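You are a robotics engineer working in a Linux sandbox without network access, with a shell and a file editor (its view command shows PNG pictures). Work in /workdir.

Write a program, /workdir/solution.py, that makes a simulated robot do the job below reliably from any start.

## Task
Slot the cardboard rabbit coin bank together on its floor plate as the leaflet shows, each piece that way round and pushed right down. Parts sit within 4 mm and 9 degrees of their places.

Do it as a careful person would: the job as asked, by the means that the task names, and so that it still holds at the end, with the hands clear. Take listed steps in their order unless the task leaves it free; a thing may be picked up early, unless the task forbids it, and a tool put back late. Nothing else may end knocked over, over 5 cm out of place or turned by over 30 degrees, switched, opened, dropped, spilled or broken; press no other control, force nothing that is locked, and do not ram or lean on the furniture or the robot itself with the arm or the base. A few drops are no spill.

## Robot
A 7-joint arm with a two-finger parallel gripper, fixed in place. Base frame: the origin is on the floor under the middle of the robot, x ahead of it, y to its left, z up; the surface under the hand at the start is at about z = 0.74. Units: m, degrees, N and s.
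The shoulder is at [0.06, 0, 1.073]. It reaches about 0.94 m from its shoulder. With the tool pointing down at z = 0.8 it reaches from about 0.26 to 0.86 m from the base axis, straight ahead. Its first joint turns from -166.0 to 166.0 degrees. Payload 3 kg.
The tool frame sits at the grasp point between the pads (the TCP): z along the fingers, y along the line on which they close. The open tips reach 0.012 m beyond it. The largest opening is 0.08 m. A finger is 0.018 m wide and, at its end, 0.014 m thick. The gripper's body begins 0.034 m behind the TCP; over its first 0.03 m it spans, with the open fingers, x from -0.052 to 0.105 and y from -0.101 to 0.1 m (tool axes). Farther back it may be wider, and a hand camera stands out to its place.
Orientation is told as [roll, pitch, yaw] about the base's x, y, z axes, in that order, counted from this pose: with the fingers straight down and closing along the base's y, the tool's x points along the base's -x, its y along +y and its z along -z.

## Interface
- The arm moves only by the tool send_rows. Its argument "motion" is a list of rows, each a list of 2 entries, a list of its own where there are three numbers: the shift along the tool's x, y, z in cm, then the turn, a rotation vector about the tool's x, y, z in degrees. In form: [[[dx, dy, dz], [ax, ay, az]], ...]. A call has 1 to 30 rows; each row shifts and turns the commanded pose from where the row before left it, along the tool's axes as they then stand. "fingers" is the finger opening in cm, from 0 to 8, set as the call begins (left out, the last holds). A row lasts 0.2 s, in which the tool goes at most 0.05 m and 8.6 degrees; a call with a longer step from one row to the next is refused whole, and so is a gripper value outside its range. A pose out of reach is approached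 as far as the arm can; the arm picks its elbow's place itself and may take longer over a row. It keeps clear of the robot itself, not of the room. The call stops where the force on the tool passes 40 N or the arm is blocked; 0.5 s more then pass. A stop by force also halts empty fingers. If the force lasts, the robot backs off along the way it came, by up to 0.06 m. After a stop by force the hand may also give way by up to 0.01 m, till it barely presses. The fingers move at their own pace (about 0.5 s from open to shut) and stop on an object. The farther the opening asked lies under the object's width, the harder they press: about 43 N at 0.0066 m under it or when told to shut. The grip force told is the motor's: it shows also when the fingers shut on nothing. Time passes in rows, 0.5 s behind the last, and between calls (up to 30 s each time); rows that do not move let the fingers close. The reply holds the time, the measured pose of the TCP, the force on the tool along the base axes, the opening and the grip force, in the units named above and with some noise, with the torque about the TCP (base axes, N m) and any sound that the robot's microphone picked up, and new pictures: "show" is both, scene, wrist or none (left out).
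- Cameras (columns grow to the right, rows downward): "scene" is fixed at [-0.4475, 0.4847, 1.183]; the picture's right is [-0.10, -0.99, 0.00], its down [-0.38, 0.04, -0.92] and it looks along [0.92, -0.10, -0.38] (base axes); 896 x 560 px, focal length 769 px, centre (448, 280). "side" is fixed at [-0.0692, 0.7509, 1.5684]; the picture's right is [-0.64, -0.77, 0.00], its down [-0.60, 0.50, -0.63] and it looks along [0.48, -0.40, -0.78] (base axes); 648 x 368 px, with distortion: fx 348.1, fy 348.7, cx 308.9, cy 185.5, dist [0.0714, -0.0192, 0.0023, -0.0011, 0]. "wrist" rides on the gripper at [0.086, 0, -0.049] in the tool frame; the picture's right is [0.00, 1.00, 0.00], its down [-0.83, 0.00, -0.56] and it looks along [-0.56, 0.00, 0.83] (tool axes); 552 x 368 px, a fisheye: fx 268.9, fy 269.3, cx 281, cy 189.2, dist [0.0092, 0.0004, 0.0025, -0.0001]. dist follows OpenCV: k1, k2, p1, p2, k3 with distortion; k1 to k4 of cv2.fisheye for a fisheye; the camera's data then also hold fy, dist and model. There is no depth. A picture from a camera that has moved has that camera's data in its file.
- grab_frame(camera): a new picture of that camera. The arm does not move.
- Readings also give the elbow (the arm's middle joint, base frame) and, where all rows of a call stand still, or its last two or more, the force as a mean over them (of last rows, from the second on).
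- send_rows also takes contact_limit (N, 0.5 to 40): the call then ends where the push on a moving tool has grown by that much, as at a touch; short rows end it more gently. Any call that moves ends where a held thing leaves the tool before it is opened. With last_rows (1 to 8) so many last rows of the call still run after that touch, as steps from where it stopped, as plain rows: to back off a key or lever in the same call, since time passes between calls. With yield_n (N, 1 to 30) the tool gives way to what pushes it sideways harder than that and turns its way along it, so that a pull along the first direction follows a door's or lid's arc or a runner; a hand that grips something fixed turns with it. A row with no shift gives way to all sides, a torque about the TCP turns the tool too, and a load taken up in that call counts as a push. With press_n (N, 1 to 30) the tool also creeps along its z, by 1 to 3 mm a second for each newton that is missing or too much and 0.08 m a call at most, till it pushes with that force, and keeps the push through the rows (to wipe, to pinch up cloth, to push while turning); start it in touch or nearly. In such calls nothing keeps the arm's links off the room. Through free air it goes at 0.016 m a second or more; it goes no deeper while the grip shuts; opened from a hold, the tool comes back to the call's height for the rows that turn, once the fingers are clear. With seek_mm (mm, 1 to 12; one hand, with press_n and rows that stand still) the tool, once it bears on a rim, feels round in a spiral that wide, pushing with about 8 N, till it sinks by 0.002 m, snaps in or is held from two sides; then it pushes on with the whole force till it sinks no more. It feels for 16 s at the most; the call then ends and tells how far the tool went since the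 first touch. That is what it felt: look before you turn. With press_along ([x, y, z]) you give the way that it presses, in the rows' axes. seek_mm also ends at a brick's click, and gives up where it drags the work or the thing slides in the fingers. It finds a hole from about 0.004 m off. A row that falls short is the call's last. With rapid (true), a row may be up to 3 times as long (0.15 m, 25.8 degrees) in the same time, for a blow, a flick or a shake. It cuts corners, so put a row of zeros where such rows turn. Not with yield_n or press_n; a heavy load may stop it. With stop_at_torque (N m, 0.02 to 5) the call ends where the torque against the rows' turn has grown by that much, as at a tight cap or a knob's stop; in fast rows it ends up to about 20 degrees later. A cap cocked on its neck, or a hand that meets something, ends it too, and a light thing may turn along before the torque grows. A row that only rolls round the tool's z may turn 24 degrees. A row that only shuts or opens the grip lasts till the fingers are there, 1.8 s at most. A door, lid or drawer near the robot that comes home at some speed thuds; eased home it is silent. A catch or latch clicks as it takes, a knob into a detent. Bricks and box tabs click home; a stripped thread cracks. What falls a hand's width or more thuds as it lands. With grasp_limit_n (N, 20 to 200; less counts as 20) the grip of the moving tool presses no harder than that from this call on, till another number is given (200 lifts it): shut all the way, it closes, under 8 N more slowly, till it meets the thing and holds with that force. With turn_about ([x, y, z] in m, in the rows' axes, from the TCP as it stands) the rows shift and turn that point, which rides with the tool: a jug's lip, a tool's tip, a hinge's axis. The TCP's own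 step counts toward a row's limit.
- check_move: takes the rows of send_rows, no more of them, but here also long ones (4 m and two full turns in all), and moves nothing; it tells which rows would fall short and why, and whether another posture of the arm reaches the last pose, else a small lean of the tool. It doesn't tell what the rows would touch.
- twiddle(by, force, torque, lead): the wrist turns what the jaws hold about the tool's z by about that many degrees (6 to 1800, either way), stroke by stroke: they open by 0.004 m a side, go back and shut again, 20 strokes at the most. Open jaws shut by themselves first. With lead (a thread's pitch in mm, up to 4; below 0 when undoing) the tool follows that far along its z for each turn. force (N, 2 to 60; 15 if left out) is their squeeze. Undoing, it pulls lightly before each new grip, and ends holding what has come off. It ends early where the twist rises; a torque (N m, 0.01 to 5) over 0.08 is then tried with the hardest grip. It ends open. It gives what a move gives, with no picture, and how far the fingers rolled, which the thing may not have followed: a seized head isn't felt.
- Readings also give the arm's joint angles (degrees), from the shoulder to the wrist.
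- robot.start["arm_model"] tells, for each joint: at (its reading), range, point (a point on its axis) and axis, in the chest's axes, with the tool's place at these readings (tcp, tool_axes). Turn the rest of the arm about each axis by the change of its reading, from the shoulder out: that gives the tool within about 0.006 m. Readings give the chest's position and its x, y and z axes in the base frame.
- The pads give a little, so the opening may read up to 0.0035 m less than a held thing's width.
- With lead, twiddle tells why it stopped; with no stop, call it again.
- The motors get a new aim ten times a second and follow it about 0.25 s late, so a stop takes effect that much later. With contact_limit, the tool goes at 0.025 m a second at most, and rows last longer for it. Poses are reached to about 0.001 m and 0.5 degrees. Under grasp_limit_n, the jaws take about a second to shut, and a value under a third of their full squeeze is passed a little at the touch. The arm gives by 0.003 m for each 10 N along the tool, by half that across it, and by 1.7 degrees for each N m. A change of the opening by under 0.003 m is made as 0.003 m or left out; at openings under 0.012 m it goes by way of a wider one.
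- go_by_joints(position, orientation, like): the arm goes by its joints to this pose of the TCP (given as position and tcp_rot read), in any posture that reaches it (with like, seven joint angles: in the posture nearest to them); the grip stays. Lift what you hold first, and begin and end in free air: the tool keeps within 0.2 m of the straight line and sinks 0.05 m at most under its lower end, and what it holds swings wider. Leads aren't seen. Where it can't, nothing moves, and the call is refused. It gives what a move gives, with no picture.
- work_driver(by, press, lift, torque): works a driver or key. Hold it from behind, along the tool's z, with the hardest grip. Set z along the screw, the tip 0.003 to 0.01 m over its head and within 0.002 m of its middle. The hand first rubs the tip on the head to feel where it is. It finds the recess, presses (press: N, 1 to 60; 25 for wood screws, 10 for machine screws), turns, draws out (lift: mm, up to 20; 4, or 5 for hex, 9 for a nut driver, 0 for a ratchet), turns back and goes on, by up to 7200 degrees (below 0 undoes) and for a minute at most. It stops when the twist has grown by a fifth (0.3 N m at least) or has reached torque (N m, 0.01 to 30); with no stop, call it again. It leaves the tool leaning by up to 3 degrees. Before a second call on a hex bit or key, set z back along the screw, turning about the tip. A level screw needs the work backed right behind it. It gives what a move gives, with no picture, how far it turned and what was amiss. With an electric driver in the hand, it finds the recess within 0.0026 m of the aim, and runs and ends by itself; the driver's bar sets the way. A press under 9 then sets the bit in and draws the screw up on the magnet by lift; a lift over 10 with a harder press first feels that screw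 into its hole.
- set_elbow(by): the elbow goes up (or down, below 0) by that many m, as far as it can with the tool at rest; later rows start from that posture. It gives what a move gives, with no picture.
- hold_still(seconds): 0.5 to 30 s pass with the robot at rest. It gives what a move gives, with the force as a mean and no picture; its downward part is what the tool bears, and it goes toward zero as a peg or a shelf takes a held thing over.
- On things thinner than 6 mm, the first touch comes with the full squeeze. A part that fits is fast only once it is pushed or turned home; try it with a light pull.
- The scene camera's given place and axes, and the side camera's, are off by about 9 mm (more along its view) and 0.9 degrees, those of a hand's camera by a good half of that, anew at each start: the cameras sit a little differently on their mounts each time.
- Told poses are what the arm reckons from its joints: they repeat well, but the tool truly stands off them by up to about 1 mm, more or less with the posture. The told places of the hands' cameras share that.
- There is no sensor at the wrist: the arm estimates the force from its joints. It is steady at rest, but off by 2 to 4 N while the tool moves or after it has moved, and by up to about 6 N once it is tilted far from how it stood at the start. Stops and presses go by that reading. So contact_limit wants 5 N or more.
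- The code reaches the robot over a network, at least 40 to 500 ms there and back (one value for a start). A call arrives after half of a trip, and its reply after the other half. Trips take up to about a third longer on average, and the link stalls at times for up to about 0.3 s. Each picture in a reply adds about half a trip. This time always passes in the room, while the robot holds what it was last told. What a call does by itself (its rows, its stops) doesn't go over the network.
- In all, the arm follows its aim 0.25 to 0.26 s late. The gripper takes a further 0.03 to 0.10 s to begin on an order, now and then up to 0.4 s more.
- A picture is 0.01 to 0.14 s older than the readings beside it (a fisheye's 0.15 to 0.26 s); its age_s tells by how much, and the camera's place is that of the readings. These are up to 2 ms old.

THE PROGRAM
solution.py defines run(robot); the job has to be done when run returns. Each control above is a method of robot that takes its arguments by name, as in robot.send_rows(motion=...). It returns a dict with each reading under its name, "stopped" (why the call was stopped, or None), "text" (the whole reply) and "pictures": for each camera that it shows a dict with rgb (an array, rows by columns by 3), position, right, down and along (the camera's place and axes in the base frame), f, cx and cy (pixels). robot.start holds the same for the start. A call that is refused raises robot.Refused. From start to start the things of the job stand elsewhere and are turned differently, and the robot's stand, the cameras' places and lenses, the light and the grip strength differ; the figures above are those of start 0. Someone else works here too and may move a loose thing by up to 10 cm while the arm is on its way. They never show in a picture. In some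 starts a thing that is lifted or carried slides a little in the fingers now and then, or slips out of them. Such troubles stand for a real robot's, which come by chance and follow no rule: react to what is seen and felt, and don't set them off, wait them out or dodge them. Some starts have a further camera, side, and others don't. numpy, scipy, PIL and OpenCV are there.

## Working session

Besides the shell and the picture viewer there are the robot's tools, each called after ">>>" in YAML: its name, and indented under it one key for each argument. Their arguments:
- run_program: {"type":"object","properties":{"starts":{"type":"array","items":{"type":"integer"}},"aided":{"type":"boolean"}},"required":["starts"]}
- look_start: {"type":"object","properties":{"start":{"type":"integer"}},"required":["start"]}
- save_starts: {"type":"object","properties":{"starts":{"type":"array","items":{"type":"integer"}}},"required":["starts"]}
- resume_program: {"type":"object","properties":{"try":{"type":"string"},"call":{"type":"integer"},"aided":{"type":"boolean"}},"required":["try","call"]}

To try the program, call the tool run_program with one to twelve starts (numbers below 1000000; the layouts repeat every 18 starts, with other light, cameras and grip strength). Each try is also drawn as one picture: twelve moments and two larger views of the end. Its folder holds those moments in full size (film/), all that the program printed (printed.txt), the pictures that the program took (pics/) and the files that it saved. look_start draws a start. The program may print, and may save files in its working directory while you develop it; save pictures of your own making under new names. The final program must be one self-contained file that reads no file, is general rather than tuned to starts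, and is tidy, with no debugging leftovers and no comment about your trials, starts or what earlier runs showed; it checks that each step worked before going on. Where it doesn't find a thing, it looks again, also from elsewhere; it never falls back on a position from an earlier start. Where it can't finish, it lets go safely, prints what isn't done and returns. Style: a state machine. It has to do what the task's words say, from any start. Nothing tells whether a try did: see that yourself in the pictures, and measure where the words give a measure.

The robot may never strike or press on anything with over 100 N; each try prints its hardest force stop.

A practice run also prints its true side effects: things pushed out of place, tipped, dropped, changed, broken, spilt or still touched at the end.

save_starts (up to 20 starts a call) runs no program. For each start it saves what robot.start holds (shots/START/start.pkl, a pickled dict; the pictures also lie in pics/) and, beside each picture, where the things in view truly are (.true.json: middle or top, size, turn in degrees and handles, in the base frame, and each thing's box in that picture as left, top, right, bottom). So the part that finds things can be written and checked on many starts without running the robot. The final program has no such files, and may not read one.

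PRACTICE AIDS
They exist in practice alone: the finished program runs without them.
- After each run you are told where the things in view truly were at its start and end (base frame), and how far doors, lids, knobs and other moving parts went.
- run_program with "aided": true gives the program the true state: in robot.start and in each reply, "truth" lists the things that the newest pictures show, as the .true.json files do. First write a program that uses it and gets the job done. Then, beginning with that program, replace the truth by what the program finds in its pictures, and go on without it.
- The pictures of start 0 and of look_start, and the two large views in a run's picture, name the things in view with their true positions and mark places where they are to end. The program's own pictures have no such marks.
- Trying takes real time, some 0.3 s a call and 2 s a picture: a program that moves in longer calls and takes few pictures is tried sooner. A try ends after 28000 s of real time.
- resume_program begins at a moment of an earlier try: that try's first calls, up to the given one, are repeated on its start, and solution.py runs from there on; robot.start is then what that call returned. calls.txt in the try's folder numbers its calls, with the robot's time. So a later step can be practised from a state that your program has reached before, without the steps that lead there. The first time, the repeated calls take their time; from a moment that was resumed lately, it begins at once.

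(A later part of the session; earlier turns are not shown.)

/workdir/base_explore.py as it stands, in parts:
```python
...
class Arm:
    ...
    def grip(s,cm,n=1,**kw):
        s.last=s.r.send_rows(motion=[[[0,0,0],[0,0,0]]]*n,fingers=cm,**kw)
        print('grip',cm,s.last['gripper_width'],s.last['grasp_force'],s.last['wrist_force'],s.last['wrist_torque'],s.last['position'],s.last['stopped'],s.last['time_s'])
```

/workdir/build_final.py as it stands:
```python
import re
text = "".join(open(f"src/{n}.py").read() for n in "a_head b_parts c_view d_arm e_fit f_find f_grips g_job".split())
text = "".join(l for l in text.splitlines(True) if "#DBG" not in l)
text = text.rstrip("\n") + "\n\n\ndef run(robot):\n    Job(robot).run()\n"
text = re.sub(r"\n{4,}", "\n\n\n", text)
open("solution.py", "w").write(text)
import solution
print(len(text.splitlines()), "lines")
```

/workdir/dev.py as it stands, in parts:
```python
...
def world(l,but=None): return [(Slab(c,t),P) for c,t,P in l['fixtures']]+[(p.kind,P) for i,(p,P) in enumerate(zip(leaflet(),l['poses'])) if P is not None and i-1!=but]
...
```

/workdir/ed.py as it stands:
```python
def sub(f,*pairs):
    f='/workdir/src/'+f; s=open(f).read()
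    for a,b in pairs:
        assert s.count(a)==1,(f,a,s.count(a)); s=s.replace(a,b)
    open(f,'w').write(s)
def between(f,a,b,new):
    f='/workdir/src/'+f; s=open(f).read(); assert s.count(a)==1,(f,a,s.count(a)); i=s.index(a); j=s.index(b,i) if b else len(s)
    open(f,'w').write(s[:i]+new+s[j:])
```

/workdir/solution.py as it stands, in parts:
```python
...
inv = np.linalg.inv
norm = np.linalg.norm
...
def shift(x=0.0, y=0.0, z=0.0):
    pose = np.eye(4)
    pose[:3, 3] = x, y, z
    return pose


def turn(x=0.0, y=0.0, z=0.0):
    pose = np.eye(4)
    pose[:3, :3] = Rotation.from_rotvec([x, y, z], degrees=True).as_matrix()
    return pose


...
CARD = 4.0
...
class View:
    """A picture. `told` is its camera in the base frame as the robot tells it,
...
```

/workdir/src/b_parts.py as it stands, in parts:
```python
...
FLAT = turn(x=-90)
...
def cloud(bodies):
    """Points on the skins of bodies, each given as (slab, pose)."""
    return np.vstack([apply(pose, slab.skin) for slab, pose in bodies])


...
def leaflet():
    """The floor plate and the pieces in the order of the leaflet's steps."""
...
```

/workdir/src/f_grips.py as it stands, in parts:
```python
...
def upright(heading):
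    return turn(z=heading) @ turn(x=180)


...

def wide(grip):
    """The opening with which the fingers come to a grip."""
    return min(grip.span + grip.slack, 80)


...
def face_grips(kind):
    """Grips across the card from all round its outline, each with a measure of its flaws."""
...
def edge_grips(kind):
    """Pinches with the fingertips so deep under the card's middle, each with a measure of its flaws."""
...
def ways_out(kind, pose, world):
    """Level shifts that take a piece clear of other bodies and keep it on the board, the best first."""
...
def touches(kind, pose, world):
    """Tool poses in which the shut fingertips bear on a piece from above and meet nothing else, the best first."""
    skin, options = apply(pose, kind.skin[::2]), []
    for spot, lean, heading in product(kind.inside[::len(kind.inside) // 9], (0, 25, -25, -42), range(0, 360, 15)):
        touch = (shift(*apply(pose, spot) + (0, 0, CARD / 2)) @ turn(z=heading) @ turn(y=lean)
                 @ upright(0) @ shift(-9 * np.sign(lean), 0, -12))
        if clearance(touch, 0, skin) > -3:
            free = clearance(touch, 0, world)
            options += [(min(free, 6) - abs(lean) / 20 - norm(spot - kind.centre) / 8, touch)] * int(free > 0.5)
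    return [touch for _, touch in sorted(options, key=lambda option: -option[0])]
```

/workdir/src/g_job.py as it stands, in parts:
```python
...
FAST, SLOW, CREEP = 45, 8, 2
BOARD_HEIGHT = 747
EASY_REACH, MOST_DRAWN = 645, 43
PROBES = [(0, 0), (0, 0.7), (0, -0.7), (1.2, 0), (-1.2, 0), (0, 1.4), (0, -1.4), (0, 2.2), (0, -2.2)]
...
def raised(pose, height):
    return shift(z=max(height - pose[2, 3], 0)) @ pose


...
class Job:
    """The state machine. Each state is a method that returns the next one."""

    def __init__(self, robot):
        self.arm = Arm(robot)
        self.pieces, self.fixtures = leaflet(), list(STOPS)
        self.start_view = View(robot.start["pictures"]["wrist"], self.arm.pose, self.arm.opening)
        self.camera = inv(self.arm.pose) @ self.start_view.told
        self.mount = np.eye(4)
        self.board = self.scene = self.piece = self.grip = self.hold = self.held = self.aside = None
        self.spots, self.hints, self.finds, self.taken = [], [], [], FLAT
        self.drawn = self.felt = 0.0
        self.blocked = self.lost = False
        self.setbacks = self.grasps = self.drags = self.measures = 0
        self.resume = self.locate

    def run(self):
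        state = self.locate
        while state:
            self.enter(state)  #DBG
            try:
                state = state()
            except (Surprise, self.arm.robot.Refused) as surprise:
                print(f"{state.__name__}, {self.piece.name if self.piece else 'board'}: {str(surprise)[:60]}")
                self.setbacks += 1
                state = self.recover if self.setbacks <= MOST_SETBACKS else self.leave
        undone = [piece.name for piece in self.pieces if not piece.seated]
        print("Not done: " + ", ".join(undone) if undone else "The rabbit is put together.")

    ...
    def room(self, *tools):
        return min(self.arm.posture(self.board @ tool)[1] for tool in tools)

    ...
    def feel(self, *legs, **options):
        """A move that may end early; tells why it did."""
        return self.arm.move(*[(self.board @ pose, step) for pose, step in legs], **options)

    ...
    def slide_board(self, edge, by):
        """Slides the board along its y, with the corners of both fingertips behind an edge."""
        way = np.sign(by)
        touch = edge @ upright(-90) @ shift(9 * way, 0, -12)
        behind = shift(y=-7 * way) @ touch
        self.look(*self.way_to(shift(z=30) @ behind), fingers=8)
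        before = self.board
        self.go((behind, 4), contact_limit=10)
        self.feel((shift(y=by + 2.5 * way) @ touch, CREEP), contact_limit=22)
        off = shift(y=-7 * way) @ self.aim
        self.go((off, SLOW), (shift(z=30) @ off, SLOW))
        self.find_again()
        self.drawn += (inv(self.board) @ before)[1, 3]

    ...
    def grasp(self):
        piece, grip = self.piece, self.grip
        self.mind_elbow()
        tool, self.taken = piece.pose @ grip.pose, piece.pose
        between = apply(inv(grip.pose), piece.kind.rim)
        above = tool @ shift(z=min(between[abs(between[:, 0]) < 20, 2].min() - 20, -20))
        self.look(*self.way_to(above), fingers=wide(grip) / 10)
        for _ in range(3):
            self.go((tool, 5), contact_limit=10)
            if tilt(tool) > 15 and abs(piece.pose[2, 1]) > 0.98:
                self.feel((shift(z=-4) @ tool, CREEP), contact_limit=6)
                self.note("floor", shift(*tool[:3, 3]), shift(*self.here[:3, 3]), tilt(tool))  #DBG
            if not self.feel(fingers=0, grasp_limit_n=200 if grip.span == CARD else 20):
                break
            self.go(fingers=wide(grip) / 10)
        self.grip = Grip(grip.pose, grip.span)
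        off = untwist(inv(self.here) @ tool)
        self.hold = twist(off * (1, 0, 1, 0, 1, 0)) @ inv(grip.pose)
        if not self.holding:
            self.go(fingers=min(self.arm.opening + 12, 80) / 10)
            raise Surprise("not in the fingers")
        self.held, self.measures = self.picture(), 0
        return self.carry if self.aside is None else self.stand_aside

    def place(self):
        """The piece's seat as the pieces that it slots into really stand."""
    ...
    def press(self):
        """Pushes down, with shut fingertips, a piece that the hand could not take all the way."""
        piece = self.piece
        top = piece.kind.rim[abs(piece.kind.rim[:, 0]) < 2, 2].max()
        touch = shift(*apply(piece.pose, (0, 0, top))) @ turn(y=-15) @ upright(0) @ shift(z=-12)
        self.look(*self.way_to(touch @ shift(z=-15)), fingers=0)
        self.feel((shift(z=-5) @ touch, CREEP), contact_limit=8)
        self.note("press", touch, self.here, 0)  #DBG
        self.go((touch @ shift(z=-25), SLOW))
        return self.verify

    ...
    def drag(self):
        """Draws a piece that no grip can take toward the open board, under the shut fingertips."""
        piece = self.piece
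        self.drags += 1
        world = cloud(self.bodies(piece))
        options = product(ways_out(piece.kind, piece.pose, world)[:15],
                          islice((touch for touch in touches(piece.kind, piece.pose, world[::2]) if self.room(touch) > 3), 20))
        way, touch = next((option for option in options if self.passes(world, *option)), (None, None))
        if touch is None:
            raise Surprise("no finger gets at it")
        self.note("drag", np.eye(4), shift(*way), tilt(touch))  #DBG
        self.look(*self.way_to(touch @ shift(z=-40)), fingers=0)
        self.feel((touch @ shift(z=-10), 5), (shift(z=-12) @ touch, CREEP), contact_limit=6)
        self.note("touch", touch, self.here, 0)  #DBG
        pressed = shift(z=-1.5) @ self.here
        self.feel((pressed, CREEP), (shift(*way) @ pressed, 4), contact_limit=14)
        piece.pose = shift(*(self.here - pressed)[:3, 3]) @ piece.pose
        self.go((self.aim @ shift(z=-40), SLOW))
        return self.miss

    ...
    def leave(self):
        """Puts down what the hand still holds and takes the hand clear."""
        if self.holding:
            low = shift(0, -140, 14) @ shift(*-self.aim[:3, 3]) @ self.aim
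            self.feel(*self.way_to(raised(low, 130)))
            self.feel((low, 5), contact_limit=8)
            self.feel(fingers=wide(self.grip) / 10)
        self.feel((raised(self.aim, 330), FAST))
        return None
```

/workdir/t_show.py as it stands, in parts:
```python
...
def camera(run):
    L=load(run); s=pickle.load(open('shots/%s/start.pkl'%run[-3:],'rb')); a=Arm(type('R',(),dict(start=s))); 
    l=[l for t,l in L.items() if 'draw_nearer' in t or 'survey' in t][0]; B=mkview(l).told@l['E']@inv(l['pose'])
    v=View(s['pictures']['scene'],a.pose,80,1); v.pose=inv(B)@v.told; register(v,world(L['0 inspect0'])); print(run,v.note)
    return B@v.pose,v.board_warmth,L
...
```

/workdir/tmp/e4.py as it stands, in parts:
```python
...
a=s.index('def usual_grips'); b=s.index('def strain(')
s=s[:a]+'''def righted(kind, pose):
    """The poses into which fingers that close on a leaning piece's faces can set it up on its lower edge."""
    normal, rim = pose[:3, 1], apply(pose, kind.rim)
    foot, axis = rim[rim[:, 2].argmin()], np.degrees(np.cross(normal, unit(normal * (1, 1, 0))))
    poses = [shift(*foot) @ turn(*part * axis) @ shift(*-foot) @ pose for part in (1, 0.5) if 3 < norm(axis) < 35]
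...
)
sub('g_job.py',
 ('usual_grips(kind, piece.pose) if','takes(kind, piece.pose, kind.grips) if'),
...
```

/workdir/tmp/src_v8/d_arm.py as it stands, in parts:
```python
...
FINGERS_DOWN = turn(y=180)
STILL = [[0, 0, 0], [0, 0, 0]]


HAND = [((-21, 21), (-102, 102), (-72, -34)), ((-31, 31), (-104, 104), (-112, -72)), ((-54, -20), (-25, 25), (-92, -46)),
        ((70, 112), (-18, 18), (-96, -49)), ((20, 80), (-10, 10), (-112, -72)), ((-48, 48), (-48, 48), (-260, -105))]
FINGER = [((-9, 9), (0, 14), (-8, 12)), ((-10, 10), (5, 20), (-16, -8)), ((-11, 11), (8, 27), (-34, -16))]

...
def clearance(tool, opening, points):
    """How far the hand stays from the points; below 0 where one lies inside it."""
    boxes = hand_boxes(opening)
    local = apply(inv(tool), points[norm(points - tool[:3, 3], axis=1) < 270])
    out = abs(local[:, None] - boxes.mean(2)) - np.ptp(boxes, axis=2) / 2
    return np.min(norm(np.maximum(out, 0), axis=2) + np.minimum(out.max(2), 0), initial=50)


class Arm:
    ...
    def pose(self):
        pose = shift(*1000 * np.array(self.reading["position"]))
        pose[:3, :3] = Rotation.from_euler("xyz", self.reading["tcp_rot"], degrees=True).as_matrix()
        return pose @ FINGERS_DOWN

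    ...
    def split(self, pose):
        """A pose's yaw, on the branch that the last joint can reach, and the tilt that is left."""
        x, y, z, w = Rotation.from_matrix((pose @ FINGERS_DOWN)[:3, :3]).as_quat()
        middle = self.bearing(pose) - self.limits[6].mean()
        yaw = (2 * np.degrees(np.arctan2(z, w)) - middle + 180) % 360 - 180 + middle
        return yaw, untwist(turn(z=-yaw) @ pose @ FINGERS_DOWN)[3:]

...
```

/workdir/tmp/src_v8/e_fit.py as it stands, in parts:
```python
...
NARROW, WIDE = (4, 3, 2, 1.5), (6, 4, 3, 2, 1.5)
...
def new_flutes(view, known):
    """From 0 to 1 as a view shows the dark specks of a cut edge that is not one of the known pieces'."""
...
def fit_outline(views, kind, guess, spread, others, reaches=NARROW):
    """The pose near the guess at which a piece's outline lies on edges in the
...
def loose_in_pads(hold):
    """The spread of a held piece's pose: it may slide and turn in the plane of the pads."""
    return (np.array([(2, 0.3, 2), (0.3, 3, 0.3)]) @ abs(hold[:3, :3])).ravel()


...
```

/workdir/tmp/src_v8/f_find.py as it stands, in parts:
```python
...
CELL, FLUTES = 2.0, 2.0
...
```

```bash
cd /workdir && export OMP_NUM_THREADS=1 && PYTHONPATH=. python - <<'E'
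from ed import *
sub('g_job.py',('grasp_limit_n=200 if grip.span == CARD else 20','grasp_limit_n=SQUEEZE if grip.span == CARD else PINCH'),
 ('BOARD_HEIGHT = 747\n','SQUEEZE, PINCH = 45, 20\nBOARD_HEIGHT = 747\n'))
E
cp -r src tmp/src_v9; python build_final.py; cat > t_lint.py <<'E'
import ast,re,collections
s=open('solution.py').read(); t=ast.parse(s)
words=collections.Counter(re.findall(r'[A-Za-z_]\w*',s))
defs=set()
for n in ast.walk(t):
    if isinstance(n,(ast.FunctionDef,ast.ClassDef)): defs.add(n.name)
    if isinstance(n,ast.Name) and isinstance(n.ctx,ast.Store): defs.add(n.id)
    if isinstance(n,ast.Attribute) and isinstance(n.ctx,ast.Store): defs.add(n.attr)
    if isinstance(n,ast.alias): defs.add(n.asname or n.name)
print('once:',[d for d in defs if words[d]<2])
loads={n.attr for n in ast.walk(t) if isinstance(n,ast.Attribute) and isinstance(n.ctx,ast.Load)}
print('attr never read:',{n.attr for n in ast.walk(t) if isinstance(n,ast.Attribute) and isinstance(n.ctx,ast.Store)}-loads)
for f in ast.walk(t):
    if isinstance(f,ast.FunctionDef):
        L={n.id for n in ast.walk(f) if isinstance(n,ast.Name) and isinstance(n.ctx,ast.Load)}
        S={n.id for n in ast.walk(f) if isinstance(n,ast.Name) and isinstance(n.ctx,ast.Store)}|{a.arg for a in f.args.args}
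        if S-L-{'_','self'}: print(f.name,'unused',S-L-{'_','self'})
print('long:',[(i+1,len(l)) for i,l in enumerate(s.splitlines()) if len(l)>120])
E
python t_lint.py
```

```text
1900 lines
once: []
attr never read: set()
split unused {'x', 'y'}
long: [(115, 124), (509, 121), (736, 131), (777, 124), (796, 123), (820, 125), (837, 125), (1070, 125), (1077, 121), (1082, 123), (1132, 131), (1154, 123), (1159, 121), (1180, 121), (1186, 125), (1189, 125), (1358, 126), (1819, 127), (1844, 126)]
```

```bash
cd /workdir && awk 'length>120 && !/#DBG/ {print FILENAME": "$0}' src/[a-g]_*.py
```

```text
src/b_parts.py:         self.skin = np.vstack([points + (0, side * self.half, 0) for points in (self.rim, self.inside) for side in (-1, 1)])
src/d_arm.py: HAND = [((-21, 21), (-102, 102), (-72, -34)), ((-31, 31), (-104, 104), (-112, -72)), ((-54, -20), (-25, 25), (-92, -46)),
src/e_fit.py:     """How alike the flutes in a held piece's edge look in two views of the hand's camera; `after` is posed in the tool's frame."""
src/e_fit.py:     """How a pinched piece sits, and the share of its outline that bears that out. The view is posed in the tool's frame."""
src/e_fit.py:         (front, share), (back, other) = (fit_outline([view], kind, guess, loose_in_pads(hold), [], WIDE) for view in views)
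src/f_find.py:         images = [np.dstack([view.filled(), 1 - view.cover(known), view.fingers, new_flutes(view, known)]) for view in views]
src/f_find.py:         return ndimage.map_coordinates(self.flutes if flutes else self.cells, np.moveaxis((points - self.low) / CELL, -1, 0),
src/f_grips.py:         rated = [(shallow + slant ** 2 / 6 + 0.3 * norm(between[:3, 3] - kind.centre) + 3 * max(span - 70, 0), between, span)
src/f_grips.py:                     pose = between @ turn(z=side) @ inv(FLAT) @ turn(z=heading) @ tip @ shift(-9 * np.sign(lean), 0, -12)
src/f_grips.py:     """The poses in which a piece can lie or stand on the board, over the origin, or lean on a holder that begins there."""
src/f_grips.py:             yield from (shift(*pose[:2, 3]) @ turn(z=yaw) @ shift(x, -across) for x in {0, max(along - 12, 0), min(12 - along, 0)})
src/f_grips.py:         rated = [(grip, 0) for grip in kind.grips] + [(grip, flaw) for grip, flaw in (*face_grips(kind), *edge_grips(kind))
src/f_grips.py:         built = cloud((other.kind, other.seat) for other in takewhile(lambda other: other.name != piece.name, leaflet()))
src/f_grips.py:         """The effort of leaving a piece in a stance with each grip. One that is to stand free must be set right down."""
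src/f_grips.py:         self.flaws += [30 * (abs(other.span - grip.span) < 1 and gap(other.pose, grip.pose)[0] < 25) for other in self.grips]
src/f_grips.py:         """Numbers of one of the poses, of a stance and of a grip that leads from the one to the other, the easiest first."""
src/g_job.py:         view = View(self.arm.reading["pictures"]["scene"], self.arm.pose, self.arm.opening, 1, self.scene and self.scene.told)
src/g_job.py:                           islice((touch for touch in touches(piece.kind, piece.pose, world[::2]) if self.room(touch) > 3), 20))
src/g_job.py:         self.hints = [last, self.taken] + [shift(z=height) @ self.place() for height in np.arange(0, piece.kind.entry + 8, 5)]
```

```bash
cd /workdir && export OMP_NUM_THREADS=1 && PYTHONPATH=. python - <<'E'
from ed import *
sub('b_parts.py',("        self.skin = np.vstack([points + (0, side * self.half, 0) for points in (self.rim, self.inside) for side in (-1, 1)])",
 "        self.skin = np.vstack([points + (0, y, 0) for points in (self.rim, self.inside) for y in (-self.half, self.half)])".replace("for y in (-self.half, self.half)])","\n                               for y in (-self.half, self.half)])").replace(" \n","\n")))
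sub('d_arm.py',('''STILL = [[0, 0, 0], [0, 0, 0]]


HAND = [((-21, 21), (-102, 102), (-72, -34)), ((-31, 31), (-104, 104), (-112, -72)), ((-54, -20), (-25, 25), (-92, -46)),
        ((70, 112), (-18, 18), (-96, -49)), ((20, 80), (-10, 10), (-112, -72)), ((-48, 48), (-48, 48), (-260, -105))]
''','''STILL = [[0, 0, 0], [0, 0, 0]]
HAND = [((-21, 21), (-102, 102), (-72, -34)), ((-31, 31), (-104, 104), (-112, -72)),
        ((-54, -20), (-25, 25), (-92, -46)), ((70, 112), (-18, 18), (-96, -49)),
        ((20, 80), (-10, 10), (-112, -72)), ((-48, 48), (-48, 48), (-260, -105))]
'''),('x, y, z, w = Rotation','_, _, z, w = Rotation'))
sub('e_fit.py',('''    """How alike the flutes in a held piece's edge look in two views of the hand's camera; `after` is posed in the tool's frame."""''',
 '''    """How alike the flutes in a held piece's edge look in two views of the hand's camera.
    The second view is posed in the tool's frame."""'''),
 ('''that bears that out. The view is posed''','''that bears that out.
    The view is posed'''),
 ('''        (front, share), (back, other) = (fit_outline([view], kind, guess, loose_in_pads(hold), [], WIDE) for view in views)''',
  '''        (front, share), (back, other) = (fit_outline([view], kind, guess, loose_in_pads(hold), [], WIDE)
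                                         for view in views)'''))
sub('f_find.py',('''new_flutes(view, known)]) for view in views]''','''new_flutes(view, known)])
                  for view in views]'''),
 ('''        return ndimage.map_coordinates(self.flutes if flutes else self.cells, np.moveaxis((points - self.low) / CELL, -1, 0),
                                       order=1, cval=0 if flutes else -0.5)''',
  '''        field, outside = (self.flutes, 0) if flutes else (self.cells, -0.5)
        return ndimage.map_coordinates(field, np.moveaxis((points - self.low) / CELL, -1, 0), order=1, cval=outside)'''))
sub('f_grips.py',('''        rated = [(shallow + slant ** 2 / 6 + 0.3 * norm(between[:3, 3] - kind.centre) + 3 * max(span - 70, 0), between, span)
''','''        rated = [(shallow + slant ** 2 / 6 + 0.3 * norm(between[:3, 3] - kind.centre) + 3 * max(span - 70, 0),
                  between, span)
'''),
 ('''                    pose = between @ turn(z=side) @ inv(FLAT) @ turn(z=heading) @ tip @ shift(-9 * np.sign(lean), 0, -12)
''','''                    pose = between @ turn(z=side) @ inv(FLAT) @ turn(z=heading) @ tip @ from_tip(lean)
'''),
 ('''def wide(grip):''','''def from_tip(lean):
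    """The shift to the tool from the middle of the fingertips, or from their lower corner if they lean."""
    return shift(-9 * np.sign(lean), 0, -12)


def wide(grip):'''),
 ('''                 @ upright(0) @ shift(-9 * np.sign(lean), 0, -12))''','''                 @ upright(0) @ from_tip(lean))'''),
 ('''    """The poses in which a piece can lie or stand on the board, over the origin, or lean on a holder that begins there."""''',
  '''    """The poses in which a piece can lie or stand over the board's origin, or lean on a holder that begins there."""'''),
 ('''            yield from (shift(*pose[:2, 3]) @ turn(z=yaw) @ shift(x, -across) for x in {0, max(along - 12, 0), min(12 - along, 0)})''',
  '''            for x in {0, max(along - 12, 0), min(12 - along, 0)}:
                yield shift(*pose[:2, 3]) @ turn(z=yaw) @ shift(x, -across)'''),
 ('''        rated = [(grip, 0) for grip in kind.grips] + [(grip, flaw) for grip, flaw in (*face_grips(kind), *edge_grips(kind))
                                                      if clearance(grip.pose, wide(grip), kind.skin[::2]) > 1]
''','''        rated = [(grip, 0) for grip in kind.grips]
        rated += [(grip, flaw) for grip, flaw in (*face_grips(kind), *edge_grips(kind))
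                  if clearance(grip.pose, wide(grip), kind.skin[::2]) > 1]
'''),
 ('''        built = cloud((other.kind, other.seat) for other in takewhile(lambda other: other.name != piece.name, leaflet()))
''','''        earlier = takewhile(lambda other: other.name != piece.name, leaflet())
        built = cloud((other.kind, other.seat) for other in earlier)
'''),
 ('''"""The effort of leaving a piece in a stance with each grip. One that is to stand free must be set right down."""''',
  '''"""The effort of leaving a piece in a stance with each grip. To stand free it must be set right down."""'''),
 ('''[0] < 25) for other in self.grips]''','''[0] < 25)
                       for other in self.grips]'''),
 ('''"""Numbers of one of the poses, of a stance and of a grip that leads from the one to the other, the easiest first."""''',
  '''"""Numbers of a pose, a stance and a grip that leads from the one to the other, the easiest first."""'''))
sub('g_job.py',('''        view = View(self.arm.reading["pictures"]["scene"], self.arm.pose, self.arm.opening, 1, self.scene and self.scene.told)
''','''        told = self.scene.told if self.scene else None
        view = View(self.arm.reading["pictures"]["scene"], self.arm.pose, self.arm.opening, 1, told)
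'''),
 ('''        options = product(ways_out(piece.kind, piece.pose, world)[:15],
                          islice((touch for touch in touches(piece.kind, piece.pose, world[::2]) if self.room(touch) > 3), 20))
''','''        in_reach = (touch for touch in touches(piece.kind, piece.pose, world[::2]) if self.room(touch) > 3)
        options = product(ways_out(piece.kind, piece.pose, world)[:15], islice(in_reach, 20))
'''),
 ('''        self.hints = [last, self.taken] + [shift(z=height) @ self.place() for height in np.arange(0, piece.kind.entry + 8, 5)]
''','''        part_way = [shift(z=height) @ self.place() for height in np.arange(0, piece.kind.entry + 8, 5)]
        self.hints = [last, self.taken, *part_way]
'''),
 ('touch = edge @ upright(-90) @ shift(9 * way, 0, -12)','touch = edge @ upright(-90) @ from_tip(-way)'),
 ('@ turn(y=-15) @ upright(0) @ shift(z=-12)','@ turn(y=-15) @ upright(0) @ from_tip(0)'))
E
python build_final.py; python t_lint.py; grep -n "self.skin" -A1 src/b_parts.py | head -3; python t_st.py "(7,11)"; grep -n "#" solution.py | grep -v "# ---"
```

```text
1916 lines
once: []
attr never read: set()
long: []
42:        self.skin = np.vstack([points + (0, y, 0) for points in (self.rim, self.inside)
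43-                               for y in (-self.half, self.half)])
far foot flat h2 e123; flat h2 e123; 160 h12 einf; 160p h12 einf; 160p h12 einf; 0 h12 e3; 0p h12 e8; 0p h12 e8; -74 h26 e73
      [('0p', 60, 25, 123), ('0p', 60, 50, 131)]
carrot flat h2 e196; flat h2 e196; -94 h54 e80; 171 h12 e153; 171p h12 e167; 171p h12 e167; 4 h12 e2; 4p h12 e7; 4p h12 e7; -84 h54 e73
      [('-84', 28, 25, 196), ('-84', 27, 25, 197), ('-84', 24, 50, 201), ('-94', 27, 25, 203), ('-94', 28, 25, 203), ('-84', 24, 25, 204), ('-94', 24, 50, 208), ('-94', 24, 25, 211)]
81:HEAD_SWAY = 0.6  # the play in its slots lets the head lean this far toward an ear that is pushed in
```

```bash
cd /workdir && export OMP_NUM_THREADS=1 && PYTHONPATH=. python - <<'E'
from ed import *
sub('g_job.py',('''    """The state machine. Each state is a method that returns the next one."""''',
'''    """The state machine. Each state is a method that returns the next one.

    First:           locate, calibrate, draw_nearer, survey
    For each piece:  choose, inspect, plan, grasp, carry, (measure), insert, release, (press), verify
    After a setback: recover, miss, search, examine, (stand_aside, drag), and review once the piece is in
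    Last:            push_back, review, leave
    """'''),
('''        while state:
''','''        while state != self.leave:
'''),
('except (Surprise, self.arm.robot.Refused) as surprise:','except (Surprise, ValueError, self.arm.robot.Refused) as surprise:'),
('''        undone = [piece.name''','''        self.leave()
        undone = [piece.name'''),
('''        self.feel((raised(self.aim, 330), FAST))
        return None
''','''        self.feel((raised(self.aim, 330), FAST))
'''))
E
python build_final.py; python t_lint.py; sed -n '/^class Job/,/# ---.* moving/p' solution.py; cp -r src tmp/src_v10
```

```text
1922 lines
once: []
attr never read: set()
long: []
class Job:
    """The state machine. Each state is a method that returns the next one.

    First:           locate, calibrate, draw_nearer, survey
    For each piece:  choose, inspect, plan, grasp, carry, (measure), insert, release, (press), verify
    After a setback: recover, miss, search, examine, (stand_aside, drag), and review once the piece is in
    Last:            push_back, review, leave
    """

    def __init__(self, robot):
        self.arm = Arm(robot)
        self.pieces, self.fixtures = leaflet(), list(STOPS)
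        self.start_view = View(robot.start["pictures"]["wrist"], self.arm.pose, self.arm.opening)
        self.camera = inv(self.arm.pose) @ self.start_view.told
        self.mount = np.eye(4)
        self.board = self.scene = self.piece = self.grip = self.hold = self.held = self.aside = None
        self.spots, self.hints, self.finds, self.taken = [], [], [], FLAT
        self.drawn = self.felt = 0.0
        self.blocked = self.lost = False
        self.setbacks = self.grasps = self.drags = self.measures = 0
        self.resume = self.locate

    def run(self):
        state = self.locate
        while state != self.leave:
            try:
                state = state()
            except (Surprise, ValueError, self.arm.robot.Refused) as surprise:
                print(f"{state.__name__}, {self.piece.name if self.piece else 'board'}: {str(surprise)[:60]}")
                self.setbacks += 1
                state = self.recover if self.setbacks <= MOST_SETBACKS else self.leave
        self.leave()
        undone = [piece.name for piece in self.pieces if not piece.seated]
        print("Not done: " + ", ".join(undone) if undone else "The rabbit is put together.")

    # ------------------------------------------------------------ moving
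```

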